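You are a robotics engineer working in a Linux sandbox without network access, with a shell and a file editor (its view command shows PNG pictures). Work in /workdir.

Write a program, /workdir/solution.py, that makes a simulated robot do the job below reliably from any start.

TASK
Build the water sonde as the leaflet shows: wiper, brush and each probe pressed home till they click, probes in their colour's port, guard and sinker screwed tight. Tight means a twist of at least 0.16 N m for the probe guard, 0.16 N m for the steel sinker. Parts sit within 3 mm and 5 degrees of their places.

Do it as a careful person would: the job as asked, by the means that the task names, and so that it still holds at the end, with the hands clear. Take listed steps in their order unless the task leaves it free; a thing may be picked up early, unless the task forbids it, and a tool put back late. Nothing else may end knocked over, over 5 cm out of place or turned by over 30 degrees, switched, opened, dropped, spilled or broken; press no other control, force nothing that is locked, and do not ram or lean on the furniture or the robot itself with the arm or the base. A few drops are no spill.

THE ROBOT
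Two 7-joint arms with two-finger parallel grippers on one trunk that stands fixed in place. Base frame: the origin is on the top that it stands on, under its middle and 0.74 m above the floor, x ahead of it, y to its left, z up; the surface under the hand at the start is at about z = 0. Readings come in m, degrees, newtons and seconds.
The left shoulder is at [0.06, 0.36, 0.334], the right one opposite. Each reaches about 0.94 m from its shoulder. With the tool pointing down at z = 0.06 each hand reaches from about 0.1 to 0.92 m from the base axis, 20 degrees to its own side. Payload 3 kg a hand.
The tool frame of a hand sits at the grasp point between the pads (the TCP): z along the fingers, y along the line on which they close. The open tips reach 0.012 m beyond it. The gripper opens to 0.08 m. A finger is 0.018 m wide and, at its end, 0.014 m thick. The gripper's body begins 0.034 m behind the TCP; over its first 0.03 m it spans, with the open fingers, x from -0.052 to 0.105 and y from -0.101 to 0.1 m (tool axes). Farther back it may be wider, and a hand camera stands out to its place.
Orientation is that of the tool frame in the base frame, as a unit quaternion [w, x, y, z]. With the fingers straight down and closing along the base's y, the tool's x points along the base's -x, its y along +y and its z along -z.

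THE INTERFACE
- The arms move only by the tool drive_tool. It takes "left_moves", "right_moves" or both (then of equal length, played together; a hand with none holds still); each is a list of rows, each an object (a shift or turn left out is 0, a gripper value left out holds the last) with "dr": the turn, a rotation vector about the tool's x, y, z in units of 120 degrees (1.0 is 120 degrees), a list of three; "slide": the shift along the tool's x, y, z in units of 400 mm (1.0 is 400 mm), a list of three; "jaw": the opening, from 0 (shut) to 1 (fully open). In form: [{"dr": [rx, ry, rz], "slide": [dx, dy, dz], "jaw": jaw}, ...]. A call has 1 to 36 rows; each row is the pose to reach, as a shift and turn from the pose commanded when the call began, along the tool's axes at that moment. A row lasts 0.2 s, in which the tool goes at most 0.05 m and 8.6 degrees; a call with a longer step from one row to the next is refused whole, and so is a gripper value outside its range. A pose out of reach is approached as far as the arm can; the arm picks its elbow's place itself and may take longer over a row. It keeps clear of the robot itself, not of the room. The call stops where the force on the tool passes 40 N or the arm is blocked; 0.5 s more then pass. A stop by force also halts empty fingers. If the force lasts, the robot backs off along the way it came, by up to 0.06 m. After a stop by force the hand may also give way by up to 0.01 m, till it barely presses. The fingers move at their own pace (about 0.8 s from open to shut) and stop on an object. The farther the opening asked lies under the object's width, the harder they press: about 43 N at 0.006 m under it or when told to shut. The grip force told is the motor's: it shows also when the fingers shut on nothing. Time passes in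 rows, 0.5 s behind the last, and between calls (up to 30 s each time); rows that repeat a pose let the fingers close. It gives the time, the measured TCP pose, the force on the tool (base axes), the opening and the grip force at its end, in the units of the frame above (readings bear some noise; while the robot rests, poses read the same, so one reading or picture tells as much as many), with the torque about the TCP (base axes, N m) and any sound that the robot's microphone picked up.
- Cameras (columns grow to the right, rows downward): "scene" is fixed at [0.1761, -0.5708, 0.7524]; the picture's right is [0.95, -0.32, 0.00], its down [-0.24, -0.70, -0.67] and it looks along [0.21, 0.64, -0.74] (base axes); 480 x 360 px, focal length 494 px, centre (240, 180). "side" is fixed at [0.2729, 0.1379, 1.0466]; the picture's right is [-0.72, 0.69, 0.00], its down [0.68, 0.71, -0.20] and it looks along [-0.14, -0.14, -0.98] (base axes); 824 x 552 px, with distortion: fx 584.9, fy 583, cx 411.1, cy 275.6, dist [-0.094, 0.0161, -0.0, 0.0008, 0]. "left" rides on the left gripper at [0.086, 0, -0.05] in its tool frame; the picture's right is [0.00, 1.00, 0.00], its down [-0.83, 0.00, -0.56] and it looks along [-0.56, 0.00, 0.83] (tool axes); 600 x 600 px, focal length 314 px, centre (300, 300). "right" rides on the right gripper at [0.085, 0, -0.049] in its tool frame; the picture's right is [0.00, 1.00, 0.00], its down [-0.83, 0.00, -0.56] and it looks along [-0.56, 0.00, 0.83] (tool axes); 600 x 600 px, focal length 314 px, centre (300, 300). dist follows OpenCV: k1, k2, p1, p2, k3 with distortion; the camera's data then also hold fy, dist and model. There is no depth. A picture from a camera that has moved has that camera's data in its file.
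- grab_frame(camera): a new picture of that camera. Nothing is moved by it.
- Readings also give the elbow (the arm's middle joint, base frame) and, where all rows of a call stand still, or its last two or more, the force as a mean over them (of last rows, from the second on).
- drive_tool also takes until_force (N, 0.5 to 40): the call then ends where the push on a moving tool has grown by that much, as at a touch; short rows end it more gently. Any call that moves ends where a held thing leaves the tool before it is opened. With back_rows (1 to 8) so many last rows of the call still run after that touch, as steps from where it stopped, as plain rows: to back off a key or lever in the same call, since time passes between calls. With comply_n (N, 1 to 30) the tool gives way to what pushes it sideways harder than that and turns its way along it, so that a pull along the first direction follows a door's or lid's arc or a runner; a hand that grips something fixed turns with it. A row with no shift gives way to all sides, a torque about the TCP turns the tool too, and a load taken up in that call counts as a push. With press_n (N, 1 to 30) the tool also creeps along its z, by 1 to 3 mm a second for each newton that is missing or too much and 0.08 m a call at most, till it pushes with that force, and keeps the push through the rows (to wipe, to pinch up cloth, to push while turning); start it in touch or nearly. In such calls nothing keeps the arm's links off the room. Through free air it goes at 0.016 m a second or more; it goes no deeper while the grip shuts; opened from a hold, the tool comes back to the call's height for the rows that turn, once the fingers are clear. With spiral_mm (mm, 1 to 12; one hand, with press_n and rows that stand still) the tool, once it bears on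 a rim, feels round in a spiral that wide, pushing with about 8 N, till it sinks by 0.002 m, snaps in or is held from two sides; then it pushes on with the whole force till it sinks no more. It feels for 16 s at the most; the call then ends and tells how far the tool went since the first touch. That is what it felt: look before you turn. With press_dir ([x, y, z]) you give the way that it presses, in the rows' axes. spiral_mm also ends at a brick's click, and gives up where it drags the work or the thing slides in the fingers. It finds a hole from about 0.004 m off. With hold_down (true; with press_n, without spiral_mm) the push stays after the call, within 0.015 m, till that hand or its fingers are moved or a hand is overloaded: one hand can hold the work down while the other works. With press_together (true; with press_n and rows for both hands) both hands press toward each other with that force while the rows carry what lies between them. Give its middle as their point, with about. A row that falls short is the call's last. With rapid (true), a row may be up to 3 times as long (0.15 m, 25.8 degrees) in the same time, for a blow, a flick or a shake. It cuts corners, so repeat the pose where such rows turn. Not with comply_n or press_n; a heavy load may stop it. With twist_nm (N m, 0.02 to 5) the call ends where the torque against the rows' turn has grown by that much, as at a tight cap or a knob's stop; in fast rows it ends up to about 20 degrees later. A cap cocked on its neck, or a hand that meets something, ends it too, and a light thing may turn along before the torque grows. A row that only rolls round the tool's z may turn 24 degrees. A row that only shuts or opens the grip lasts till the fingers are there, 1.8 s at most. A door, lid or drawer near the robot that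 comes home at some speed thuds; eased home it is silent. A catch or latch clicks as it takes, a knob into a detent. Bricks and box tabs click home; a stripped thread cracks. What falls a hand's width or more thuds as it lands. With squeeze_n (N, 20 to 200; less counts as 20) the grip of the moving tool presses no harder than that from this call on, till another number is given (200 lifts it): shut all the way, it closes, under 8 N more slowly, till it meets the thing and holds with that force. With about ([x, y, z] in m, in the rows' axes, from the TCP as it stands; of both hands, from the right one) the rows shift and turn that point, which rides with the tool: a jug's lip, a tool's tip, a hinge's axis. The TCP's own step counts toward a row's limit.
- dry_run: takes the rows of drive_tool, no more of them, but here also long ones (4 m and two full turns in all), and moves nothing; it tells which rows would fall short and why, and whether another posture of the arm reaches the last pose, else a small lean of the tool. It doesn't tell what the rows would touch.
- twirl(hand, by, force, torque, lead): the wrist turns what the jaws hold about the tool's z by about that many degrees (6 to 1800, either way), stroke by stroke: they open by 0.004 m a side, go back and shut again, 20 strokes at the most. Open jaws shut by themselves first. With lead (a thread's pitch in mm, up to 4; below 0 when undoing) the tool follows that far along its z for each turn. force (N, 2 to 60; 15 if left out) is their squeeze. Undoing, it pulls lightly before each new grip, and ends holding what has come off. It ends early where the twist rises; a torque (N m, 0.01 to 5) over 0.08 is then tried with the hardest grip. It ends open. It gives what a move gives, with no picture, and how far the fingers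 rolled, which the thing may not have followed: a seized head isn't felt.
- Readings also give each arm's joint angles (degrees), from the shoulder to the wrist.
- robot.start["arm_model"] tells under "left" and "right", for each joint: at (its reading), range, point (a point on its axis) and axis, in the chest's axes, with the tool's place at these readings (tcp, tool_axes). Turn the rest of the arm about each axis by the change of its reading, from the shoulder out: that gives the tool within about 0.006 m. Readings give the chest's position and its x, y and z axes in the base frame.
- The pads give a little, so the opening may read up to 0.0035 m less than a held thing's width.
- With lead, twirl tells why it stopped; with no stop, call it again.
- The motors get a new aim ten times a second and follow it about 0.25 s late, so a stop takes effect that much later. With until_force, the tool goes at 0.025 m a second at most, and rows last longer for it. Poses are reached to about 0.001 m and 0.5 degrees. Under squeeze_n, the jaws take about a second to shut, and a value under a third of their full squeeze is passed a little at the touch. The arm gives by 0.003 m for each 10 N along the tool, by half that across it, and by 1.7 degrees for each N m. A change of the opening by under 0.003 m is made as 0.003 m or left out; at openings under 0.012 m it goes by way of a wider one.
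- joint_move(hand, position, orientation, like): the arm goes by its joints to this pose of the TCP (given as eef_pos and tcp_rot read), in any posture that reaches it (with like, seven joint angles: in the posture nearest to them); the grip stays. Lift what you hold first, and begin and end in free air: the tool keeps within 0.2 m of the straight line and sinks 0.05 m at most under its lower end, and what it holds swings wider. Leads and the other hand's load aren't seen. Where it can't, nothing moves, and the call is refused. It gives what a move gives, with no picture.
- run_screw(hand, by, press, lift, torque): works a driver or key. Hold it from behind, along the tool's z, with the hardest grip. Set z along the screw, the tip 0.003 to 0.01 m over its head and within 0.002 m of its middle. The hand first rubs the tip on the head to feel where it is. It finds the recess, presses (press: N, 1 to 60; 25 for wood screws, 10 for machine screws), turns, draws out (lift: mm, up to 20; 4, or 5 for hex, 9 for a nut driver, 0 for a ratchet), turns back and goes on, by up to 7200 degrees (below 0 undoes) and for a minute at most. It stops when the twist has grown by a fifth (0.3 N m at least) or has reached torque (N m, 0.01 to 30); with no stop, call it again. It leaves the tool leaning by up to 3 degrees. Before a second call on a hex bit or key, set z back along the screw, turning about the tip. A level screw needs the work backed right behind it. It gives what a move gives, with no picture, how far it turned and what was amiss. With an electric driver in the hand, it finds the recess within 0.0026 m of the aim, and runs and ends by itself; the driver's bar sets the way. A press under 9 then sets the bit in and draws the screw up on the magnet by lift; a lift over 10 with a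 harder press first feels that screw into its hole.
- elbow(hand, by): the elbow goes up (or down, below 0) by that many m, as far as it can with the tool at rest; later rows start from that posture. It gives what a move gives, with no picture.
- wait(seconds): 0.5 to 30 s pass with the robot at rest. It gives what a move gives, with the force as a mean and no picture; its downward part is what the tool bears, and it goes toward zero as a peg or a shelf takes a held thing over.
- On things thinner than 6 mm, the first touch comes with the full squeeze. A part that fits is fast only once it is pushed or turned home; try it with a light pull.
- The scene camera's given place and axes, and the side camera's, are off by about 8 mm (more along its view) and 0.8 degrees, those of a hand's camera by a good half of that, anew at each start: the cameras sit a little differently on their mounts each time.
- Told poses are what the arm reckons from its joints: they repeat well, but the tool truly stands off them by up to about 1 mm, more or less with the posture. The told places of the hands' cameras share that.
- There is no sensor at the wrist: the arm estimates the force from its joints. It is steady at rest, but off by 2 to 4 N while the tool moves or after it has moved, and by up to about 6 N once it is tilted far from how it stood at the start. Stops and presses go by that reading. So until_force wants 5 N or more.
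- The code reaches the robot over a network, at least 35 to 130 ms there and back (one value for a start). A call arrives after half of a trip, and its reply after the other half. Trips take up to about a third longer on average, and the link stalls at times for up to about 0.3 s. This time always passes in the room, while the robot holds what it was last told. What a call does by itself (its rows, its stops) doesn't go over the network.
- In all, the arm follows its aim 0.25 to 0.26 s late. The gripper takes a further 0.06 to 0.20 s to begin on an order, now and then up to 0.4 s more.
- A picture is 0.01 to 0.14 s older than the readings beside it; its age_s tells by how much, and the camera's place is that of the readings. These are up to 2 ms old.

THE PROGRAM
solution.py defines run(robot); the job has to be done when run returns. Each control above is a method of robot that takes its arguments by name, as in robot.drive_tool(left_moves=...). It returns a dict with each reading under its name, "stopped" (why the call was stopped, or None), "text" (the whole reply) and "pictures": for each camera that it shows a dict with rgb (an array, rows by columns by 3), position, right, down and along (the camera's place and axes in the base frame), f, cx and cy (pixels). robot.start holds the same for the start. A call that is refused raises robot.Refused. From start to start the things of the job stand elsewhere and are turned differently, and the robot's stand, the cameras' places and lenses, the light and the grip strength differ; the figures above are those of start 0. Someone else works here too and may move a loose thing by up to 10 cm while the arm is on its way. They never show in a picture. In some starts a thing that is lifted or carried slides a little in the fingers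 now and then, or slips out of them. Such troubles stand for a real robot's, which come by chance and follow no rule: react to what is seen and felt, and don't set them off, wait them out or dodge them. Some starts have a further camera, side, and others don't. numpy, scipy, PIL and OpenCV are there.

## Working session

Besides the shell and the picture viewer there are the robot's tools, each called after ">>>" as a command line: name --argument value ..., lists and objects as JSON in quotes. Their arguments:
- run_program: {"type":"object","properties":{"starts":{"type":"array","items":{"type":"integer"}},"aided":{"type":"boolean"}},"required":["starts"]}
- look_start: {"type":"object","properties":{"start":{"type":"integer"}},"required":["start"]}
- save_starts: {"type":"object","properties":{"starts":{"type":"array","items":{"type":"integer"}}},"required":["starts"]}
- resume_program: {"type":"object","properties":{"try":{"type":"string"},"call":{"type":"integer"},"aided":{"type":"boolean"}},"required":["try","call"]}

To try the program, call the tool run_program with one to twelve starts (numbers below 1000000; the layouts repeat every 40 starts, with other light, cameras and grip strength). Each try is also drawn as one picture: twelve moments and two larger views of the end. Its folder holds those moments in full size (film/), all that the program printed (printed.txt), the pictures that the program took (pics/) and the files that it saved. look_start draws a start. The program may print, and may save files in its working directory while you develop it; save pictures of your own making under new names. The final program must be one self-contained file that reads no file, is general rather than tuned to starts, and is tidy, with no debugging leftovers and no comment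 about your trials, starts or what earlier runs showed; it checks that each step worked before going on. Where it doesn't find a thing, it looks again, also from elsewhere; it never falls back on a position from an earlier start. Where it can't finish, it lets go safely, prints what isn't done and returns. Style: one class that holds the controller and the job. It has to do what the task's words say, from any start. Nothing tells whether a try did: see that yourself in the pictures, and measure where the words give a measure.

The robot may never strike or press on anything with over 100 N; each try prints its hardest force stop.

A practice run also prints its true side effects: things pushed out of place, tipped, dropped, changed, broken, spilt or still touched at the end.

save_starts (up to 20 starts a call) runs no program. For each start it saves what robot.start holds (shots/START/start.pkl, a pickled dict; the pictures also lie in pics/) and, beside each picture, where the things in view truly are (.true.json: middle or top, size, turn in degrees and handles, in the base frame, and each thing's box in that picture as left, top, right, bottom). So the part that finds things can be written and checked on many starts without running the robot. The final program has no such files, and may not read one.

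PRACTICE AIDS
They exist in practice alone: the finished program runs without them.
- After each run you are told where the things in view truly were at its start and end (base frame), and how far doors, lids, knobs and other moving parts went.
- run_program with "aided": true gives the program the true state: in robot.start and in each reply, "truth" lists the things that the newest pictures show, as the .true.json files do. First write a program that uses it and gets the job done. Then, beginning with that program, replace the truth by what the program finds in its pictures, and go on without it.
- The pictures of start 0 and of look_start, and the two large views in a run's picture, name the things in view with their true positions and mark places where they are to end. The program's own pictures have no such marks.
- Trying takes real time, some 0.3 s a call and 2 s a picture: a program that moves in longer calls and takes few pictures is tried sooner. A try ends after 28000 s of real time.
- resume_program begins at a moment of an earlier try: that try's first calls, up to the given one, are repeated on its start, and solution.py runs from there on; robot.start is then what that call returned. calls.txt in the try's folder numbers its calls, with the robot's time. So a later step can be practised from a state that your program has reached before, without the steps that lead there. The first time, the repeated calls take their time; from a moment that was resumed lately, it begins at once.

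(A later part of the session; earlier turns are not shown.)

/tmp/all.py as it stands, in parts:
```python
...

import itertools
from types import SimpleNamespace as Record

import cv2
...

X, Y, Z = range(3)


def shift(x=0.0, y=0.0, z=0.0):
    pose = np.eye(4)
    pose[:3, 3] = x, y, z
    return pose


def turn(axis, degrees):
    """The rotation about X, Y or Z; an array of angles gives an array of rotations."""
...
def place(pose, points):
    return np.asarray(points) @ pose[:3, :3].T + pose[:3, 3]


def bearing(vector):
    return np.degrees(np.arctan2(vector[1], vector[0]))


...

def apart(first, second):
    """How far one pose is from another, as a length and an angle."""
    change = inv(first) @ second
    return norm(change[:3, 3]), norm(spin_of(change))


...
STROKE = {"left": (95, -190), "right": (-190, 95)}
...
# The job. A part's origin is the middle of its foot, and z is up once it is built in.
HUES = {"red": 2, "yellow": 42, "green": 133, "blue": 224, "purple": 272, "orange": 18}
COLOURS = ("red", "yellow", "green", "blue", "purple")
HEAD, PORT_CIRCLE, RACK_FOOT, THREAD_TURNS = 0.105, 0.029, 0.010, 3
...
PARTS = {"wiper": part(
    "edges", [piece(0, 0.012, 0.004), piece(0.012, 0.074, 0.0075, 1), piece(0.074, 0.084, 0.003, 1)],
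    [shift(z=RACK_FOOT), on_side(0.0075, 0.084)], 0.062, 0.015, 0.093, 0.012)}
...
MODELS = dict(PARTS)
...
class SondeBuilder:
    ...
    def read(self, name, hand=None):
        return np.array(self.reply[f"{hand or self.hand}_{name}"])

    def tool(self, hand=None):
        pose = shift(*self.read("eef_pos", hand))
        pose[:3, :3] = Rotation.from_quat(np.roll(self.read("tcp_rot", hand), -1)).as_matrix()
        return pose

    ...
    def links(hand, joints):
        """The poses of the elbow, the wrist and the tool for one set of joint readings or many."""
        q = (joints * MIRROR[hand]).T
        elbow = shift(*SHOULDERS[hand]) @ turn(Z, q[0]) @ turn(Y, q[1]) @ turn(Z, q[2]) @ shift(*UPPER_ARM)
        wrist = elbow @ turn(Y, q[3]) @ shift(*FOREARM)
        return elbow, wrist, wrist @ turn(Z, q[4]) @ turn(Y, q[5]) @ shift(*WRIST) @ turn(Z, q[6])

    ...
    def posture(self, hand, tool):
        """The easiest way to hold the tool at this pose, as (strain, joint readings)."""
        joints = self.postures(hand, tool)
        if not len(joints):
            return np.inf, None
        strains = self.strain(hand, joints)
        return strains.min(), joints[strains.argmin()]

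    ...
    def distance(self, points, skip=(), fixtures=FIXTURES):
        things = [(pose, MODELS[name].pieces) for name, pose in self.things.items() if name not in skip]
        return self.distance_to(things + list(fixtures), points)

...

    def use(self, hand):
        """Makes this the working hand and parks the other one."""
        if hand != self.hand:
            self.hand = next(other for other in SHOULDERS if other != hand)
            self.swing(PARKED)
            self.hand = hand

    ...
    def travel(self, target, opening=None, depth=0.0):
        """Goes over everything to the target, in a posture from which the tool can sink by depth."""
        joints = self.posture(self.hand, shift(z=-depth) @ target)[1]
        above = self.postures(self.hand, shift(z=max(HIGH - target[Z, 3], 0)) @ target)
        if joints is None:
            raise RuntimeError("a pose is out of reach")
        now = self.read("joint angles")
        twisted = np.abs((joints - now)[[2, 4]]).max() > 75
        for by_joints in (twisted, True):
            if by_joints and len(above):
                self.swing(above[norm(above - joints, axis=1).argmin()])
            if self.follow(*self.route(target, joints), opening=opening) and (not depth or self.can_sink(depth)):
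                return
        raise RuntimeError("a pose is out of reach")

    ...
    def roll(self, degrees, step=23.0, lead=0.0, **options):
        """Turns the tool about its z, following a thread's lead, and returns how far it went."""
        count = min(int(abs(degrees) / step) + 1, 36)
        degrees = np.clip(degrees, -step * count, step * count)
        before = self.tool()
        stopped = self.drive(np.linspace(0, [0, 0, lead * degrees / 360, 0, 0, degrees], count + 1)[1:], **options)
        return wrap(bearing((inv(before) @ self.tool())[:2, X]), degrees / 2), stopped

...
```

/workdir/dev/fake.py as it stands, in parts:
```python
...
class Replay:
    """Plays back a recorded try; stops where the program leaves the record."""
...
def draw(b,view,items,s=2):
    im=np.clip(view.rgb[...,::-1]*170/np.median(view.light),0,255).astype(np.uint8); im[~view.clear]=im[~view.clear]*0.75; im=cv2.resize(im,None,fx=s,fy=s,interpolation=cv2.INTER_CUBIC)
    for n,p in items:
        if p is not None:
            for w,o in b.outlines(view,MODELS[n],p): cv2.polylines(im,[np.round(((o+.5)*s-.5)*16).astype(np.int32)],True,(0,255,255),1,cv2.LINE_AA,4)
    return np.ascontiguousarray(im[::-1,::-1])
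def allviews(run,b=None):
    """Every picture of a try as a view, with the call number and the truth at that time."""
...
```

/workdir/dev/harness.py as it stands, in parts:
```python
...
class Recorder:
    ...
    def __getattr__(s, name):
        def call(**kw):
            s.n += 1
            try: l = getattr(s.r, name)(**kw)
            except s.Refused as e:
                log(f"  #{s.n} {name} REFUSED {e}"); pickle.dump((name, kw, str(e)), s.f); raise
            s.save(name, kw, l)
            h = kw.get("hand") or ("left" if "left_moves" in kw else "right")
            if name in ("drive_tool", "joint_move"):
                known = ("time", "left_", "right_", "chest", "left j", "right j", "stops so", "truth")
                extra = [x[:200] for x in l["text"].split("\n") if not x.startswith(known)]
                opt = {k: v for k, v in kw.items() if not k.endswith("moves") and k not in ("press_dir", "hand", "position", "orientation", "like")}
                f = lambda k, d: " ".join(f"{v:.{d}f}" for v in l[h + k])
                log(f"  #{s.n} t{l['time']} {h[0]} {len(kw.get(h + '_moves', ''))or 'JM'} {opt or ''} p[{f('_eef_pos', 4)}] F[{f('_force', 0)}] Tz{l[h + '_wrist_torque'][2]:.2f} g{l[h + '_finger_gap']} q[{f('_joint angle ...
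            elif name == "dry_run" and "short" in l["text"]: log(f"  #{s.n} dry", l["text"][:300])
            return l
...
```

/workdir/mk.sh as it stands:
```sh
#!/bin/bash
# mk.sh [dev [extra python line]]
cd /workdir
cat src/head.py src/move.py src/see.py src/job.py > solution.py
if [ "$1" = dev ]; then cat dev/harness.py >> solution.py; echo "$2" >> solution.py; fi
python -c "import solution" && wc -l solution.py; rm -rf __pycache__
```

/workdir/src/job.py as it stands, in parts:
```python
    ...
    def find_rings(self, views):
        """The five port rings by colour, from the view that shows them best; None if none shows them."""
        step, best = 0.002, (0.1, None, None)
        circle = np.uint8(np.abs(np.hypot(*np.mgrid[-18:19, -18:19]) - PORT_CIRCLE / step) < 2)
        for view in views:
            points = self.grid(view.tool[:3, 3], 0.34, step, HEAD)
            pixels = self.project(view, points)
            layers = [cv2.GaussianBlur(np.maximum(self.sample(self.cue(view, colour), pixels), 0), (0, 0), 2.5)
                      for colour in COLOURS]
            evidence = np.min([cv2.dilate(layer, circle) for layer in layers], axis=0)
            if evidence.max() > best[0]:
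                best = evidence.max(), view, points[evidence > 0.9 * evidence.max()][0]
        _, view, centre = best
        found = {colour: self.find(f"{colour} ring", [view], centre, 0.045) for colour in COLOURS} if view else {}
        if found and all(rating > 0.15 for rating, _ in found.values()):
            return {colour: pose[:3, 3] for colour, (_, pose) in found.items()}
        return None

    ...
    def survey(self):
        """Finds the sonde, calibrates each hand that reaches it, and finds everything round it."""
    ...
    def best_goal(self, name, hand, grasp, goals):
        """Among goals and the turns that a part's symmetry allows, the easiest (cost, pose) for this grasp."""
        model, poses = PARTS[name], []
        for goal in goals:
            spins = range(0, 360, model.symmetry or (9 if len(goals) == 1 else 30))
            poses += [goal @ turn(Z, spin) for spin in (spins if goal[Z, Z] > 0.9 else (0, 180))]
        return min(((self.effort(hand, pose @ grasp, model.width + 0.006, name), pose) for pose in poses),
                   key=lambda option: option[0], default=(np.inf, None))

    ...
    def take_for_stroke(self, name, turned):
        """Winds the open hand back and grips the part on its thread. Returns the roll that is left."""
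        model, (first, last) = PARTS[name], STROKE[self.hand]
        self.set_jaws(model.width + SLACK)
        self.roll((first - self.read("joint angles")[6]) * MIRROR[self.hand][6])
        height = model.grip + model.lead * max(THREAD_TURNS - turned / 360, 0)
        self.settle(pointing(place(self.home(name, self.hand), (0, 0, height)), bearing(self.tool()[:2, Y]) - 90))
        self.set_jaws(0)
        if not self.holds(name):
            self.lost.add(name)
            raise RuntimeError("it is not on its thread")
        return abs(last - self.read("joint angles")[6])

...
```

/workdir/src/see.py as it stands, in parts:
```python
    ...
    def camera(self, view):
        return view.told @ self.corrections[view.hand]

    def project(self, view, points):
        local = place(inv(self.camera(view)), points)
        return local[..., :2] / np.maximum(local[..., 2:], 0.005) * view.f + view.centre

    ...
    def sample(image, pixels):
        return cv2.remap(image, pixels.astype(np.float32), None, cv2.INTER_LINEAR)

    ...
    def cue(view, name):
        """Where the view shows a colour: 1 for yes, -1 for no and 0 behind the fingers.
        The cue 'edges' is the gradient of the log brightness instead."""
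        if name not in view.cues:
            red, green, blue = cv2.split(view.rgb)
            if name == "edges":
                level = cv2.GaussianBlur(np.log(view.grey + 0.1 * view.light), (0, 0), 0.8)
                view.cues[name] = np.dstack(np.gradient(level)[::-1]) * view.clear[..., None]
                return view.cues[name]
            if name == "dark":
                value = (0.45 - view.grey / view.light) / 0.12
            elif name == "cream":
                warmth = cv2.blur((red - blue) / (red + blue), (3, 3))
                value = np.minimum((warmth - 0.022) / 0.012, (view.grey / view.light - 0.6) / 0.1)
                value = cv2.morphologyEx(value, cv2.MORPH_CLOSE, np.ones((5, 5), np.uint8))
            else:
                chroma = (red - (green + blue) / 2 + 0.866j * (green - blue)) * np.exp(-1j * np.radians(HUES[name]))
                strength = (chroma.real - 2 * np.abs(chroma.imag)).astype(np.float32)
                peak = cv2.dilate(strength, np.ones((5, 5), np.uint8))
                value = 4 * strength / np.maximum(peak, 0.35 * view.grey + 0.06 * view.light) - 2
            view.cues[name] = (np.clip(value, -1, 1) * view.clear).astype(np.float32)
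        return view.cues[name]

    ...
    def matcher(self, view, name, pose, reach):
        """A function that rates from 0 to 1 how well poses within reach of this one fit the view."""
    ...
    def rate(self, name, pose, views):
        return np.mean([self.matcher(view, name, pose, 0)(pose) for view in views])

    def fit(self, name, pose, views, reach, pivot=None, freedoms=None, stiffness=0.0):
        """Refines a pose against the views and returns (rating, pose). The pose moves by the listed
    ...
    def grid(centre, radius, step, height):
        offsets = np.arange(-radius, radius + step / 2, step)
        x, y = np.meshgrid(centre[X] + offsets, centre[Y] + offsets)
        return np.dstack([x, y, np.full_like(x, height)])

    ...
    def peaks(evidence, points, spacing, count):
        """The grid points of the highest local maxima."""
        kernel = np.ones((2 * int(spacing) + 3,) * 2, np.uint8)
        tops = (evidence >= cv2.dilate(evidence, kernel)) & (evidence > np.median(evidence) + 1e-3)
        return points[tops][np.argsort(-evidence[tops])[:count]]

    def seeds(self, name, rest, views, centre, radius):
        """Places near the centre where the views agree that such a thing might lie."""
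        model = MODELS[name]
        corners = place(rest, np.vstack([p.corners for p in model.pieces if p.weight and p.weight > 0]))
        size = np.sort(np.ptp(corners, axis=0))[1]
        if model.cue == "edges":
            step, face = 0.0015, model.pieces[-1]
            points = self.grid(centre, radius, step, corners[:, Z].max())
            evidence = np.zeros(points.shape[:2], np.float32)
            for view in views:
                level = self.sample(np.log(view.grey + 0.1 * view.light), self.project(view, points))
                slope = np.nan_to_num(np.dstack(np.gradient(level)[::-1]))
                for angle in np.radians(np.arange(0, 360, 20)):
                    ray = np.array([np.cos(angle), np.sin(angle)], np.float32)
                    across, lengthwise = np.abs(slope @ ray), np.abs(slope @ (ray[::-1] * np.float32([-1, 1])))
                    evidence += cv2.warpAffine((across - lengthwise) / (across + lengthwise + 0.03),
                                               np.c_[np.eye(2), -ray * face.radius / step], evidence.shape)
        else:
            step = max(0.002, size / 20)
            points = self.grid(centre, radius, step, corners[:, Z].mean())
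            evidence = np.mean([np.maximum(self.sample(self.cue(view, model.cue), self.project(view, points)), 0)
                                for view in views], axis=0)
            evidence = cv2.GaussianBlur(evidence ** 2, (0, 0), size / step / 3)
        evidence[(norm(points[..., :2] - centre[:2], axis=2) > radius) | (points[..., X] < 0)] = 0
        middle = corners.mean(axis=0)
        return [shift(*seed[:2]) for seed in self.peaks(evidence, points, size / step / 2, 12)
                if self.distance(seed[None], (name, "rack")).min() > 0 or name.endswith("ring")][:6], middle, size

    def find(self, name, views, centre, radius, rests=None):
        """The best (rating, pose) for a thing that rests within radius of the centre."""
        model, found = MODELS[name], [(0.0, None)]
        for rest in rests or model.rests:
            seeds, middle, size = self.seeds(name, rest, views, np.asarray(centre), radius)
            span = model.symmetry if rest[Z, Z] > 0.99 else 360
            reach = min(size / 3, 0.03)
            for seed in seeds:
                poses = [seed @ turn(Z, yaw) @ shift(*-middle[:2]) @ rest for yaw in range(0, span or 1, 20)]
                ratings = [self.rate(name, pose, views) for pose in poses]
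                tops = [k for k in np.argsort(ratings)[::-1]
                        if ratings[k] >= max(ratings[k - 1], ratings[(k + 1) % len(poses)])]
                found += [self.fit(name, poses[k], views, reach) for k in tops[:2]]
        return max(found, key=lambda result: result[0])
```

```bash
cd /workdir/dev; python - <<'E'
from fake import *
rows=[]
for run,ns,c in(('016_start48',(4,6,14),(0.29,0)),('016_start49',(11,13,17),(0.296,-0.552))):
    b,V=allviews(run); row=[]
    for v in V:
        if v.n in ns:
            px=b.project(v,b.grid(c,0.06,0.0004,HEAD)); row.append(np.clip(b.sample(v.rgb,px),0,255)[...,::-1])
            for col in('green','purple'):
                red,green,blue=cv2.split(b.sample(v.rgb,px)); ch=(red-(green+blue)/2+0.866j*(green-blue))*np.exp(-1j*np.radians(HUES[col])); s=ch.real-np.abs(ch.imag)*2; k=np.unravel_index(s.argmax(),s.shape)
                print(v.n,col,ch[k].round(),red[k].round(),green[k].round(),blue[k].round(),np.median(v.light).round())
    rows.append(np.hstack(row))
cv2.imwrite('/tmp/g.png',np.vstack(rows).astype(np.uint8))
E
```

```text
4 green (44-2j) 110.0 158.0 119.0 170.0
4 purple (41+1j) 143.0 117.0 164.0 170.0
6 green (42-1j) 94.0 141.0 104.0 184.0
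6 purple (42-0j) 138.0 112.0 161.0 184.0
14 green (42+0j) 92.0 138.0 103.0 163.0
14 purple (44+1j) 126.0 98.0 149.0 163.0
11 green (25-1j) 61.0 88.0 67.0 129.0
11 purple (31-0j) 91.0 72.0 108.0 129.0
13 green (34-3j) 96.0 132.0 102.0 132.0
13 purple (39+1j) 118.0 93.0 138.0 132.0
17 green (29-2j) 86.0 118.0 92.0 132.0
17 purple (35-1j) 115.0 95.0 135.0 132.0
```

View /tmp/g.png

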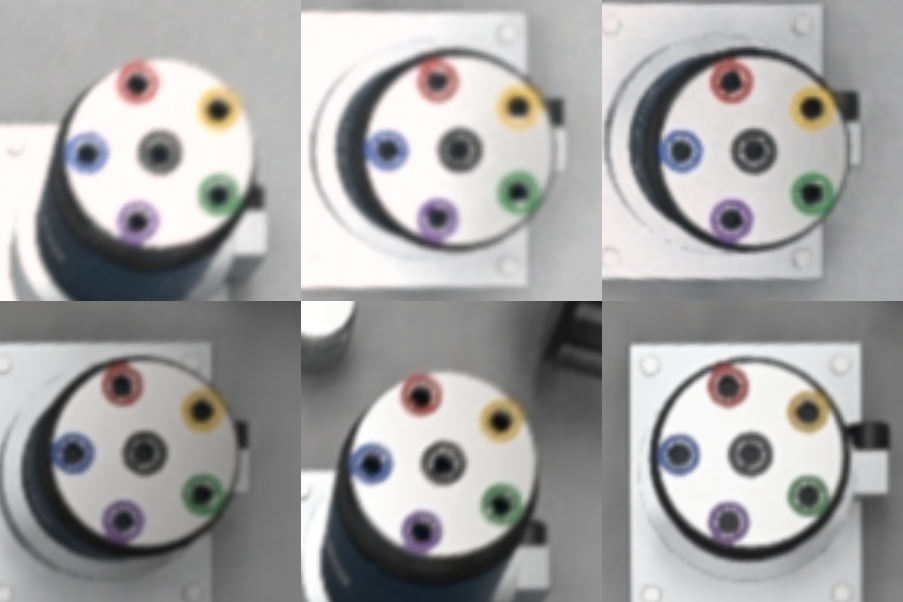

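```bash
cd /workdir; python - <<'E'
def sub(f,a,b):
    s=open(f'/workdir/src/{f}.py').read(); assert a in s,(f,a); open(f'/workdir/src/{f}.py','w').write(s.replace(a,b))
open('/workdir/dev/ed.py','w').write('''def sub(f,a,b):
    s=open(f'/workdir/src/{f}.py').read(); assert s.count(a)==1,(f,s.count(a),a); open(f'/workdir/src/{f}.py','w').write(s.replace(a,b))
def between(f,a,b,new):
    s=open(f'/workdir/src/{f}.py').read(); i=s.index(a); j=s.index(b,i); open(f'/workdir/src/{f}.py','w').write(s[:i]+new+s[j:])
''')
sub('head','''HUES = {"red": 2, "yellow": 42, "green": 133, "blue": 224, "purple": 272, "orange": 18}''',
'''HUES = {"red": (2, 0.3), "yellow": (42, 0.25), "green": (133, 0.12), "blue": (224, 0.3), "purple": (272, 0.12),
        "orange": (18, 0.35)}''')
sub('see','''                chroma = (red - (green + blue) / 2 + 0.866j * (green - blue)) * np.exp(-1j * np.radians(HUES[name]))''',
'''                hue, saturation = HUES[name]
                chroma = (red - (green + blue) / 2 + 0.866j * (green - blue)) * np.exp(-1j * np.radians(hue))''')
sub('see','0.35 * view.grey + 0.06','saturation * view.grey + 0.06')
sub('job','''        step, best = 0.002, (0.1, None, None)
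        circle = np.uint8(np.abs(np.hypot(*np.mgrid[-18:19, -18:19]) - PORT_CIRCLE / step) < 2)
''','''        step, best = 0.0015, (0.15, None, None)
        radii = step * np.hypot(*np.mgrid[-22:23, -22:23])
        circle = np.uint8(np.abs(radii - PORT_CIRCLE) < 0.003)
        zones = [(radii > inner) & (radii < outer) for inner, outer in ((0.005, 0.008), (-1, 0.003), (0.01, 0.013))]
        ring = sum(weight * zone / zone.sum() for weight, zone in zip((0.5, -0.2, -0.3), zones))
''')
sub('job','''            layers = [cv2.GaussianBlur(np.maximum(self.sample(self.cue(view, colour), pixels), 0), (0, 0), 2.5)
                      for colour in COLOURS]
''','''            layers = [cv2.filter2D(self.sample(self.cue(view, colour), pixels), -1, ring) for colour in COLOURS]
''')
sub('move','''        now = self.read("joint angles")
        twisted = np.abs((joints - now)[[2, 4]]).max() > 75
        for by_joints in (twisted, True):
''','''        self.relax()
        twisted = np.abs(joints - self.read("joint angles"))[4] > 75
        for by_joints in (twisted, True):
''')
sub('move','''    def use(self, hand):''','''    def relax(self):
        """Brings the elbow back up when it has drifted into an awkward posture."""
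        now = self.read("joint angles")
        strain, joints = self.posture(self.hand, self.tool())
        if self.strain(self.hand, now[None])[0] > strain + 0.8:
            rise = np.diff(self.links(self.hand, np.array([now, joints]))[0][:, Z, 3])[0]
            if rise > 0.005:
                self.reply = self.robot.elbow(hand=self.hand, by=float(rise))

    def use(self, hand):''')
E
sed -i 's/if name in ("drive_tool", "joint_move"):/if name in ("drive_tool", "joint_move", "elbow"):/' dev/harness.py
cd dev; python - <<'E'
from fake import *
for run in('016_start48','016_start49'):
    b,V=allviews(run)
    for view in V[:6]:
        step=0.0015; self=b; t=time.time()
        radii = step * np.hypot(*np.mgrid[-22:23, -22:23])
        circle = np.uint8(np.abs(radii - PORT_CIRCLE) < 0.003)
        zones = [(radii > inner) & (radii < outer) for inner, outer in ((0.005, 0.008), (-1, 0.003), (0.01, 0.013))]
        ring = sum(weight * zone / zone.sum() for weight, zone in zip((0.5, -0.2, -0.3), zones))
        points = self.grid(view.tool[:3, 3], 0.34, step, HEAD); pixels = self.project(view, points)
        layers = [cv2.filter2D(self.sample(self.cue(view, colour), pixels), -1, ring) for colour in COLOURS]
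        D=np.array([cv2.dilate(layer, circle) for layer in layers]); ev=D.min(0); k=np.unravel_index(ev.argmax(),ev.shape)
        print(view.n,view.hand,ev.max(),points[k],D[:,k[0],k[1]], b.find_rings([view]) is not None,time.time()-t)
E
cd ..; ./mk.sh dev "ONLY_SURVEY = True"
```

```text
4 left 0.63515425 [ 0.2932 -0.0017  0.105 ] [0.9313 0.9628 0.6607 0.6352 0.7011] True 0.36275792121887207
6 left 0.6581265 [ 0.292  -0.0032  0.105 ] [0.9007 0.9512 0.7966 0.6581 0.8515] True 0.3194856643676758
10 right 0.15096155 [ 0.139  -0.8405  0.105 ] [0.151 0.151 0.151 0.151 0.151] False 0.22635269165039062
12 right 0.88341695 [ 0.2904 -0.0003  0.105 ] [0.9141 0.9339 0.895  0.8834 0.9008] True 0.31376194953918457
14 right 0.8342912 [ 0.2894 -0.0019  0.105 ] [0.971  0.9334 0.8836 0.8343 0.9455] True 0.30121612548828125
16 right 0.70916975 [ 0.2895 -0.0029  0.105 ] [0.8887 0.8925 0.8866 0.7092 0.8723] True 0.32413172721862793
4 left 0.1515024 [ 0.1485 -0.1202  0.105 ] [0.1515 0.1515 0.1515 0.1515 0.1515] False 0.22750449180603027
6 left 0.15084136 [ 0.1461 -0.3405  0.105 ] [0.1508 0.1508 0.1508 0.1508 0.1508] False 0.22258448600769043
11 right 0.77057505 [ 0.2951 -0.5549  0.105 ] [0.9354 0.959  0.8709 0.7706 0.8523] True 0.30204081535339355
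13 right 0.7545479 [ 0.2928 -0.5506  0.105 ] [0.7698 0.92   0.7787 0.7545 0.8835] True 0.31841421127319336
15 right 0.1514423 [ 0.1475 -0.3602  0.105 ] [0.1514 0.1514 0.1514 0.1514 0.1514] False 0.22660493850708008
17 right 0.7415353 [ 0.294  -0.5535  0.105 ] [0.8654 0.9204 0.7733 0.7415 0.9314] True 0.3216819763183594
1151 solution.py
```

```bash
cd /workdir; sed -i 's/step, best = 0.0015, (0.15, None, None)/step, best = 0.0015, (0.3, None, None)/' src/job.py; ./mk.sh dev "ONLY_SURVEY = True"
```

```text
1151 solution.py
```

>>> run_program --starts '[48,49,54]' --aided true

```text
start 48: the program ran to its end; ended at 76 s after 36 calls; force stops 0; side effects: none; picture: runs/017_start48/film.png
truly, at the start (base frame, m): wiper motor middle [0.199, 0.227, 0.052], turned -120.0 degrees; acidity probe middle [0.268, 0.245, 0.047], turned -120.0 degrees; conductivity probe middle [0.249, 0.314, 0.047], turned -120.0 degrees; oxygen probe middle [0.243, 0.202, 0.047], turned -120.0 degrees; turbidity probe middle [0.224, 0.27, 0.047], turned -120.0 degrees; nitrate probe middle [0.292, 0.289, 0.047], turned -120.0 degrees; wiper brush middle [0.327, -0.224, 0.008], turned -29.0 degrees; probe guard middle [0.144, -0.006, 0.043], turned -147.0 degrees; steel sinker middle [0.493, -0.222, 0.011], turned -131.0 degrees; leaflet middle [0.541, 0.048, 0.133], turned -88.0 degrees; bleed knob middle [0.39, 0.46, 0.01], turned -90.0 degrees; extraction cartridge middle [0.295, 0.441, 0.047], turned -90.0 degrees; vacuum gauge middle [0.4, 0.55, 0.017], turned -90.0 degrees; extraction cartridge middle [0.295, 0.487, 0.047], turned -90.0 degrees; extraction cartridge middle [0.295, 0.533, 0.047], turned -90.0 degrees
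truly, at the end (base frame, m): wiper motor middle [0.199, 0.227, 0.052], turned -120.0 degrees; acidity probe middle [0.268, 0.245, 0.047], turned -120.0 degrees; conductivity probe middle [0.249, 0.314, 0.047], turned -120.0 degrees; oxygen probe middle [0.243, 0.202, 0.047], turned -120.0 degrees; turbidity probe middle [0.224, 0.27, 0.047], turned -120.0 degrees; nitrate probe middle [0.292, 0.289, 0.047], turned -120.0 degrees; wiper brush middle [0.327, -0.224, 0.008], turned -29.0 degrees; probe guard middle [0.144, -0.006, 0.043], turned -147.0 degrees; steel sinker middle [0.493, -0.222, 0.011], turned -131.0 degrees; leaflet middle [0.604, 0.74, 0.133], turned -90.0 degrees; leaflet middle [0.541, 0.048, 0.133], turned -88.0 degrees
lost set()
Stopped (survey only). Not built in: wiper, red probe, yellow probe, green probe, blue probe, purple probe, brush, guard, sinker
time 76.3

start 49: the program ran to its end; ended at 54 s after 25 calls; force stops 0; side effects: none; picture: runs/017_start49/film.png
truly, at the start (base frame, m): wiper motor middle [0.269, -0.404, 0.052], turned -74.0 degrees; acidity probe middle [0.303, -0.342, 0.047], turned -74.0 degrees; conductivity probe middle [0.241, -0.308, 0.047], turned -74.0 degrees; oxygen probe middle [0.317, -0.39, 0.047], turned -74.0 degrees; turbidity probe middle [0.255, -0.356, 0.047], turned -74.0 degrees; nitrate probe middle [0.289, -0.294, 0.047], turned -74.0 degrees; wiper brush middle [0.383, -0.382, 0.008], turned -70.0 degrees; probe guard middle [0.403, -0.688, 0.043], turned -82.0 degrees; steel sinker middle [0.248, -0.694, 0.011], turned 115.0 degrees; vacuum gauge middle [0.4, 0.0, 0.017], turned -90.0 degrees; leaflet middle [0.604, 0.19, 0.133], turned -90.0 degrees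; bleed knob middle [0.39, -0.09, 0.01], turned -90.0 degrees; probe block middle [0.279, -0.349, 0.011], turned -74.0 degrees; leaflet middle [0.604, -0.55, 0.133], turned -90.0 degrees; extraction cartridge middle [0.295, -0.063, 0.047], turned -90.0 degrees; extraction cartridge middle [0.295, -0.017, 0.047], turned -90.0 degrees
truly, at the end (base frame, m): wiper motor middle [0.269, -0.404, 0.052], turned -74.0 degrees; acidity probe middle [0.303, -0.342, 0.047], turned -74.0 degrees; conductivity probe middle [0.241, -0.308, 0.047], turned -74.0 degrees; oxygen probe middle [0.317, -0.39, 0.047], turned -74.0 degrees; turbidity probe middle [0.255, -0.356, 0.047], turned -74.0 degrees; nitrate probe middle [0.289, -0.294, 0.047], turned -74.0 degrees; wiper brush middle [0.383, -0.382, 0.008], turned -70.0 degrees; probe guard middle [0.403, -0.688, 0.043], turned -82.0 degrees; steel sinker middle [0.248, -0.694, 0.011], turned 115.0 degrees
lost set()
Stopped (survey only). Not built in: wiper, red probe, yellow probe, green probe, blue probe, purple probe, brush, guard, sinker
time 53.5

start 54: the program ran to its end; ended at 52 s after 25 calls; force stops 0; side effects: none; picture: runs/017_start54/film.png
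truly, at the start (base frame, m): wiper motor middle [0.301, -0.401, 0.052], turned -100.0 degrees; acidity probe middle [0.359, -0.361, 0.047], turned -100.0 degrees; conductivity probe middle [0.319, -0.303, 0.047], turned -100.0 degrees; oxygen probe middle [0.35, -0.41, 0.047], turned -100.0 degrees; turbidity probe middle [0.31, -0.352, 0.047], turned -100.0 degrees; nitrate probe middle [0.368, -0.311, 0.047], turned -100.0 degrees; wiper brush middle [0.433, -0.386, 0.008], turned 67.0 degrees; probe guard middle [0.231, -0.67, 0.043], turned 52.0 degrees; steel sinker middle [0.413, -0.667, 0.011], turned -64.0 degrees; leaflet middle [0.605, -0.519, 0.133], turned -91.0 degrees; vacuum gauge middle [0.4, 0.0, 0.017], turned -90.0 degrees; bleed knob middle [0.39, -0.09, 0.01], turned -90.0 degrees; extraction cartridge middle [0.295, -0.063, 0.047], turned -90.0 degrees; extraction cartridge middle [0.295, -0.017, 0.047], turned -90.0 degrees; extraction cartridge middle [0.295, -0.109, 0.047], turned -90.0 degrees; extraction cartridge middle [0.295, 0.029, 0.047], turned -90.0 degrees
truly, at the end (base frame, m): wiper motor middle [0.301, -0.401, 0.052], turned -100.0 degrees; acidity probe middle [0.359, -0.361, 0.047], turned -100.0 degrees; conductivity probe middle [0.319, -0.303, 0.047], turned -100.0 degrees; oxygen probe middle [0.35, -0.41, 0.047], turned -100.0 degrees; turbidity probe middle [0.31, -0.352, 0.047], turned -100.0 degrees; nitrate probe middle [0.368, -0.311, 0.047], turned -100.0 degrees; wiper brush middle [0.433, -0.386, 0.008], turned 67.0 degrees; probe guard middle [0.231, -0.67, 0.043], turned 52.0 degrees; steel sinker middle [0.413, -0.667, 0.011], turned -64.0 degrees
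lost set()
Stopped (survey only). Not built in: wiper, red probe, yellow probe, green probe, blue probe, purple probe, brush, guard, sinker
time 51.9
```

```bash
cd /workdir; for s in 48 49 54; do grep -v "^  #" runs/017_start$s/log.txt | cut -c1-200; done; grep "^  #" runs/017_start48/log.txt | cut -c1-150
```

```text
calib left [-1.5 -0.6 -2.6] [0.39 0.16 0.  ] sonde [ 0.2893 -0.0005] -0.05 {'red': -108, 'yellow': -36, 'green': 36, 'blue': 180, 'purple': 108}
calib right [ 1.8 -0.  -0.1] [ 0.05 -0.52  0.06] sonde [ 0.2903 -0.0006] -0.19 {'red': -108, 'yellow': -36, 'green': 36, 'blue': 180, 'purple': 108}
find purple probe [4, 6, 20, 22, 24] r0.34 err[1.6 -0.3 0.0] yaw 0.0 true -120.0 tilt 0
note red probe [0.25   0.3142 0.01  ] err[1.0 0.2 0.0] yaw 0.0 true -120.0 tilt 0
note yellow probe [0.2435 0.2019 0.01  ] err[0.5 -0.1 0.0] yaw 0.0 true -120.0 tilt 0
note green probe [0.2252 0.2704 0.01  ] err[1.2 0.4 0.0] yaw 0.0 true -120.0 tilt 0
note blue probe [0.2681 0.2453 0.01  ] err[0.1 0.3 0.0] yaw 0.0 true -120.0 tilt 0
note purple probe [0.2942 0.2891 0.01  ] err[2.2 0.1 0.0] yaw 0.0 true -120.0 tilt 0
note wiper [0.2002 0.2272 0.01  ] err[1.2 0.2 0.0] yaw 0.0 true -120.0 tilt 0
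find guard [4, 6, 20, 22, 24] r0.25 err[322.1 2.5 22.5] yaw 0.0 true -147.0 tilt 90
note guard [ 0.4661 -0.0035  0.    ] err[322.1 2.5 22.5] yaw 0.0 true -147.0 tilt 90
find brush [4, 6, 20, 22, 24] r0.80 err[0.7 -1.7 -0.3] yaw 150.5 true -29.0 tilt 0
note brush [ 0.3277 -0.2257  0.    ] err[0.7 -1.7 -0.3] yaw 150.5 true -29.0 tilt 0
find sinker [4, 6, 20, 22, 24] r0.38 err[0.6 -2.5 0.0] yaw 0.0 true -131.0 tilt 0
note sinker [ 0.4936 -0.2245  0.    ] err[0.6 -2.5 0.0] yaw 0.0 true -131.0 tilt 0
calib right [ 2.9 -1.1 -7.6] [ 0.18 -0.02 -0.08] sonde [ 0.2894 -0.5493] -0.23 {'red': -108, 'yellow': -36, 'green': 36, 'blue': 180, 'purple': 108}
find purple probe [10, 12, 14] r0.63 err[1.0 0.3 0.0] yaw 0.0 true -74.0 tilt 0
note red probe [ 0.242  -0.3078  0.01  ] err[1.0 0.2 0.0] yaw 0.0 true -74.0 tilt 0
note yellow probe [ 0.3179 -0.39    0.01  ] err[0.9 0.0 0.0] yaw 0.0 true -74.0 tilt 0
note green probe [ 0.2563 -0.3555  0.01  ] err[1.3 0.5 0.0] yaw 0.0 true -74.0 tilt 0
note blue probe [ 0.3039 -0.3419  0.01  ] err[0.9 0.1 0.0] yaw 0.0 true -74.0 tilt 0
note purple probe [ 0.2901 -0.2935  0.01  ] err[1.1 0.5 0.0] yaw 0.0 true -74.0 tilt 0
note wiper [ 0.2699 -0.4037  0.01  ] err[0.9 0.3 0.0] yaw 0.0 true -74.0 tilt 0
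find guard [10, 12, 14] r0.33 err[20.7 8.2 -0.5] yaw 13.5 true -82.0 tilt 90
note guard [ 0.36   -0.6951  0.0425] err[20.7 8.2 -0.5] yaw 13.5 true -82.0 tilt 90
find brush [10, 12, 14] r0.79 err[0.8 -0.1 -0.3] yaw 110.1 true -70.0 tilt 0
note brush [ 0.3838 -0.3821  0.    ] err[0.8 -0.1 -0.3] yaw 110.1 true -70.0 tilt 0
find sinker [10, 12, 14] r0.36 err[-0.4 1.1 0.0] yaw 0.0 true 115.0 tilt 0
note sinker [ 0.2476 -0.6929  0.    ] err[-0.4 1.1 0.0] yaw 0.0 true 115.0 tilt 0
calib right [ 0.8  1.6 -2. ] [ 0.15 -0.16 -0.23] sonde [ 0.2905 -0.5491] -0.1 {'red': -108, 'yellow': -36, 'green': 36, 'blue': 180, 'purple': 108}
find purple probe [10, 12, 14] r0.66 err[2.0 -1.6 0.0] yaw 0.0 true -100.0 tilt 0
note red probe [ 0.32   -0.3031  0.01  ] err[1.0 -0.1 0.0] yaw 0.0 true -100.0 tilt 0
note yellow probe [ 0.3513 -0.4107  0.01  ] err[1.3 -0.7 0.0] yaw 0.0 true -100.0 tilt 0
note green probe [ 0.3112 -0.3524  0.01  ] err[1.2 -0.4 0.0] yaw 0.0 true -100.0 tilt 0
note blue probe [ 0.3602 -0.3616  0.01  ] err[1.2 -0.6 0.0] yaw 0.0 true -100.0 tilt 0
note purple probe [ 0.3693 -0.3122  0.01  ] err[1.3 -1.2 0.0] yaw 0.0 true -100.0 tilt 0
note wiper [ 0.3021 -0.4016  0.01  ] err[1.1 -0.6 0.0] yaw 0.0 true -100.0 tilt 0
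find guard [10, 12, 14] r0.30 err[-0.7 1.6 -0.5] yaw -30.3 true 52.0 tilt 90
note guard [ 0.1737 -0.6353  0.0425] err[-0.7 1.6 -0.5] yaw -30.3 true 52.0 tilt 90
find brush [10, 12, 14] r0.76 err[1.8 -1.2 -0.3] yaw 67.6 true 67.0 tilt 0
note brush [ 0.4348 -0.3872  0.    ] err[1.8 -1.2 -0.3] yaw 67.6 true 67.0 tilt 0
find sinker [10, 12, 14] r0.32 err[1.2 -0.6 0.0] yaw 0.0 true -64.0 tilt 0
note sinker [ 0.4142 -0.6676  0.    ] err[1.2 -0.6 0.0] yaw 0.0 true -64.0 tilt 0
  #1 t1.2 r 3  p[0.5862 -0.1795 0.4508] F[0 0 -1] Tz-0.16 g0.0799 q[14 -1 5 102 0 79 19]
  #2 t5.6 r JM  p[0.4914 -0.7220 0.4580] F[1 1 -1] Tz-0.11 g0.0799 q[-16 0 -24 100 0 80 -0]
  #3 t8.3 l 11  p[0.2702 0.2206 0.4303] F[0 1 -0] Tz-0.08 g0.0799 q[11 -52 13 145 13 96 18]
  #5 t10.9 l 9  p[0.2693 -0.0004 0.4308] F[0 1 -0] Tz-0.13 g0.0799 q[13 -28 35 126 23 86 40]
  #7 t15.0 l 15  p[0.2927 0.0002 0.2492] F[0 -0 -1] Tz-0.04 g0.0799 q[21 -17 36 147 13 48 -10]
  #9 t18.9 l 15  p[0.2787 0.0036 0.1703] F[1 -1 -0] Tz-0.03 g0.0799 q[3 -9 58 152 15 33 71]
  #11 t22.5 l 14  p[0.2829 -0.0299 0.1701] F[-1 -0 -0] Tz-0.04 g0.0799 q[9 -1 51 147 2 34 2]
  #13 t26.9 l 17  p[0.3318 -0.0059 0.2400] F[-2 -1 -1] Tz-0.13 g0.0799 q[20 -10 33 143 7 46 -94]
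  #15 t30.9 l 16  p[0.2886 -0.0006 0.1798] F[0 0 -0] Tz0.03 g0.0799 q[31 -6 27 151 5 35 -173]
  #17 t33.2 l 7  p[0.2882 0.0002 0.4507] F[0 -0 0] Tz-0.02 g0.0799 q[32 -26 21 126 10 79 -178]
  #18 t38.1 l JM  p[0.4910 0.7223 0.4579] F[0 0 1] Tz-0.10 g0.0799 q[54 2 -95 100 2 80 -1]
  #19 t40.9 r 11  p[0.2706 -0.4994 0.4291] F[0 1 0] Tz-0.11 g0.0799 q[-12 -52 -12 146 -12 96 -18]
  #21 t43.6 r 9  p[0.2704 -0.2599 0.4297] F[0 -1 0] Tz-0.03 g0.0799 q[0 -56 14 147 13 99 8]
  #23 t46.9 r 9  p[0.2692 -0.0203 0.4315] F[-0 0 -1] Tz-0.01 g0.0799 q[3 -36 40 128 28 90 33]
  #25 t51.1 r 15  p[0.2891 0.0016 0.2494] F[-1 1 1] Tz-0.08 g0.0799 q[11 -20 47 146 19 49 -14]
  #27 t54.9 r 15  p[0.2860 0.0120 0.1700] F[-0 -1 2] Tz-0.03 g0.0799 q[-20 -13 81 148 22 36 66]
  #29 t56.2 r JM {'by': 0.008282715122927664} p[0.2858 0.0119 0.1699] F[0 0 1] Tz-0.12 g0.0799 q[-16 -10 76 149 17 34 69]
  #30 t59.6 r 14  p[0.3177 0.0055 0.1701] F[-1 1 1] Tz-0.09 g0.0799 q[-9 -2 64 147 4 34 -5]
  #32 t63.8 r 17  p[0.2956 -0.0433 0.2398] F[1 0 0] Tz-0.22 g0.0799 q[18 -23 36 153 18 47 -103]
  #34 t67.9 r 16  p[0.2898 -0.0005 0.1799] F[1 1 0] Tz0.06 g0.0799 q[31 -6 27 151 4 35 -173]
  #36 t76.3 r 7  p[0.2912 -0.0004 0.4500] F[0 2 -2] Tz-0.23 g0.0799 q[32 -26 21 126 9 79 -178]
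```

```bash
cd /workdir/dev; cat >> fake.py <<'E'
def surveyed(run):
    """Replays the calibration of a try and returns the builder and all views."""
    class D(Dev):
        def find_leaflet(s,views): raise EOFError
    global LOG
    LOG=open('/dev/null','w'); b=D(Replay(run))
    try: b.survey()
    except EOFError: pass
    b.__class__=Dev; LOG=None
    return allviews(run,b)
def true_guard(t): return shift(*t['centre'][:2],0.0425)@turn(Z,t['yaw']-90)@turn(Y,90)@shift(z=-0.0655)
def crop(b,v,im,point,half,size=300):
    c=b.project(v,np.array(point)); r=half*v.f/norm(b.camera(v)[:3,3]-point); s=im.shape[0]/600
    c=(599-c+.5)*s; k=size/(2*r*s); return cv2.warpAffine(im,np.array([[k,0,size/2-k*c[0]],[0,k,size/2-k*c[1]]]),(size,size),flags=cv2.INTER_CUBIC)
E
python - <<'E'
from fake import *
rows=[]
for run,ns in(('017_start48',(4,6,22,24)),('017_start49',(10,12)),('017_start54',(10,12))):
    b,V=surveyed(run); t=b.robot.truth['probe guard']; P=true_guard(t)
    for v in V:
        if v.n in ns:
            c=np.repeat(np.uint8(b.cue(v,'dark')*120+128)[::-1,::-1,None],3,2)
            rows.append(np.vstack([crop(b,v,draw(b,v,[('guard',P)],3),t['centre'],0.1,220),crop(b,v,draw(b,v,[],1),t['centre'],0.1,220),crop(b,v,c,t['centre'],0.1,220)])); print(v.n,b.rate('guard',P,[v]))
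cv2.imwrite('/tmp/g.png',np.hstack(rows))
E
```

```text
4 0.51287276
6 0.43689513
22 0.6200211
24 0.4306288
10 0.63221955
12 0.45272925
10 0.47976932
12 0.3101339
```

View /tmp/g.png

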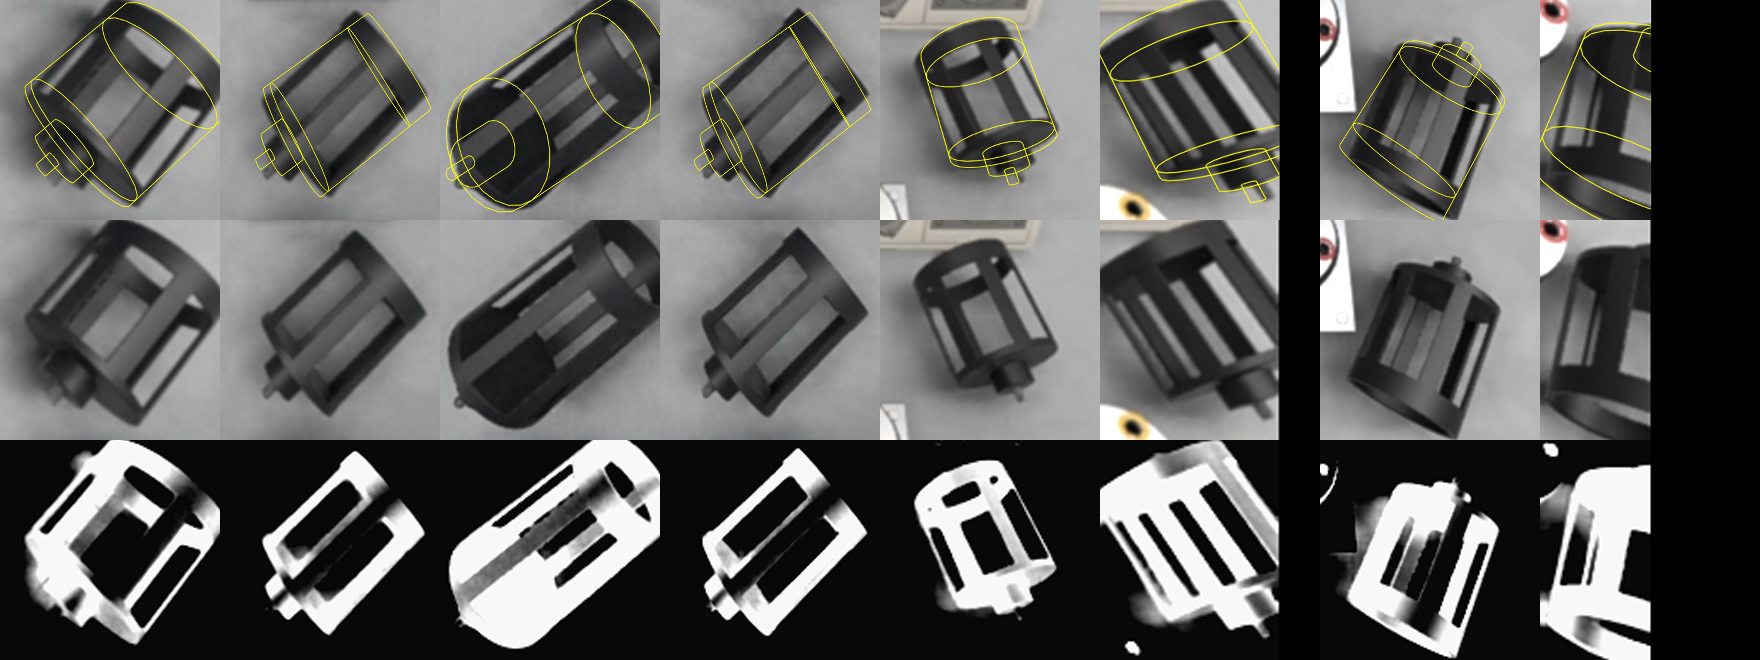

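```bash
cd /workdir/dev; python - <<'E'
from ed import *
between('see','''        else:
            step = max(0.002, size / 20)''','''    def find(self''','''        else:
            step = max(0.002, size / 20)
            points = self.grid(centre, radius, step, corners[:, Z].mean())
            evidence = np.mean([np.maximum(self.sample(self.cue(view, model.cue), self.project(view, points)), 0)
                                for view in views], axis=0) ** 2
        evidence[norm(points[..., :2] - centre[:2], axis=2) > radius] = 0
        evidence[evidence > 0] *= self.is_free(name, points[evidence > 0])
        if model.cue != "edges":
            evidence = cv2.GaussianBlur(evidence, (0, 0), size / step / 3)
        return [shift(*(seed - corners.mean(axis=0))[:2]) for seed in self.peaks(evidence, points, size / step / 2, 6)]

    def is_free(self, name, points):
        """Which points are where a thing of this name can be: not inside another, nor behind the robot."""
        return (self.distance(points, (name, "rack")) > 0) & (points[:, X] > 0.03) | name.endswith("ring")

''')
s=open('/workdir/src/see.py').read(); s=s[:s.index('    def find(self')]+'''    def find(self, name, views, centre, radius, rests=None):
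        """The best (rating, pose) for a thing that rests within radius of the centre."""
        model, found = MODELS[name], [(0.0, None)]
        corners = np.vstack([p.corners for p in model.pieces])
        core = 0.8 * corners + 0.2 * corners.mean(axis=0)
        size = np.sort(np.ptp(corners, axis=0))
        for rest in rests or model.rests:
            yaws = range(0, model.symmetry if rest[Z, Z] > 0.99 else 360, 20) or [0]
            steps = np.array([-1, 0, 1]) * size[1] / 5 if size[1] > 0.05 else [0]
            middle, guesses = shift(*self.middle(name, rest)[:2]), []
            for seed in self.seeds(name, rest, views, np.asarray(centre), radius):
                matchers = [self.matcher(view, name, seed @ rest, size[2] / 2) for view in views]
                for yaw in yaws:
                    poses = [shift(x, y) @ seed @ middle @ turn(Z, yaw) @ inv(middle) @ rest for x in steps for y in steps]
                    guesses.append(max(((sum(match(pose) for match in matchers), pose) for pose in poses), key=first))
            for _, guess in sorted(guesses, key=first)[-6:]:
                rating, pose = self.fit(name, guess, views, min(size[1] / 3, 0.012))
                found.append((rating * self.is_free(name, place(pose, core)).all(), pose))
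        return max(found, key=first)
'''
open('/workdir/src/see.py','w').write(s)
sub('head','import itertools\n','import itertools\nfrom operator import itemgetter\n')
sub('head','X, Y, Z = range(3)\n','X, Y, Z = range(3)\nfirst = itemgetter(0)\n')
sub('head','''def apart(first, second):
    """How far one pose is from another, as a length and an angle."""
    change = inv(first) @ second''','''def apart(pose, other):
    """How far one pose is from another, as a length and an angle."""
    change = inv(pose) @ other''')
sub('job','key=lambda option: option[0], default','key=first, default')
sub('job','model, (first, last) = PARTS[name], STROKE[self.hand]','model, (begin, end) = PARTS[name], STROKE[self.hand]')
sub('job','self.roll((first - self','self.roll((begin - self')
sub('job','return abs(last - self','return abs(end - self')
E
cat > t3.py <<'E'
from fake import *
for run in sys.argv[1:]:
    b,V=surveyed(run); views=[v for v in V if abs(v.tool[Z,3]-0.43)<0.005 and v.hand in b.seats][:5]; t=time.time()
    c=b.things['sonde'][:3,3]; b.find_leaflet(views); print(run,'leaflet',b.things['easel'][:2,3],bearing(b.things['easel'][:2,X]),b.rate('leaflet',b.things['leaflet'],views),time.time()-t)
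    for n in('guard','brush','sinker'):
        t=time.time(); b.find(n,views,c,0.48); print(round(time.time()-t,1))
E
python t3.py 017_start48 017_start49 017_start54
```

```text
017_start48 leaflet [0.638  0.0494] 1.656035102828333 0.43726033 0.3007984161376953
find guard [4, 6, 20, 22, 24] r0.48 err[1.7 -0.3 -0.5] yaw 130.7 true -147.0 tilt 90
3.7
find brush [4, 6, 20, 22, 24] r0.80 err[1.1 -1.9 -0.3] yaw 150.3 true -29.0 tilt 0
1.0
find sinker [4, 6, 20, 22, 24] r0.38 err[0.5 -2.5 0.0] yaw 0.0 true -131.0 tilt 0
1.1
017_start49 leaflet [ 0.7041 -0.5495] -0.26461693181943924 0.3072486 0.16553235054016113
find guard [10, 12, 14] r0.35 err[21.0 9.4 -0.5] yaw 8.9 true -82.0 tilt 90
2.2
find brush [10, 12, 14] r0.79 err[0.7 0.1 -0.3] yaw 110.4 true -70.0 tilt 0
0.7
find sinker [10, 12, 14] r0.36 err[-0.4 1.2 0.0] yaw 0.0 true 115.0 tilt 0
0.7
017_start54 leaflet [ 0.7044 -0.5222] -2.1086827247210436 0.31977123 0.16070079803466797
find guard [10, 12, 14] r0.30 err[-0.8 1.8 -0.5] yaw -30.4 true 52.0 tilt 90
2.1
find brush [10, 12, 14] r0.76 err[1.7 -1.5 -0.3] yaw 67.2 true 67.0 tilt 0
0.6
find sinker [10, 12, 14] r0.32 err[1.2 -0.6 0.0] yaw 0.0 true -64.0 tilt 0
0.7
```

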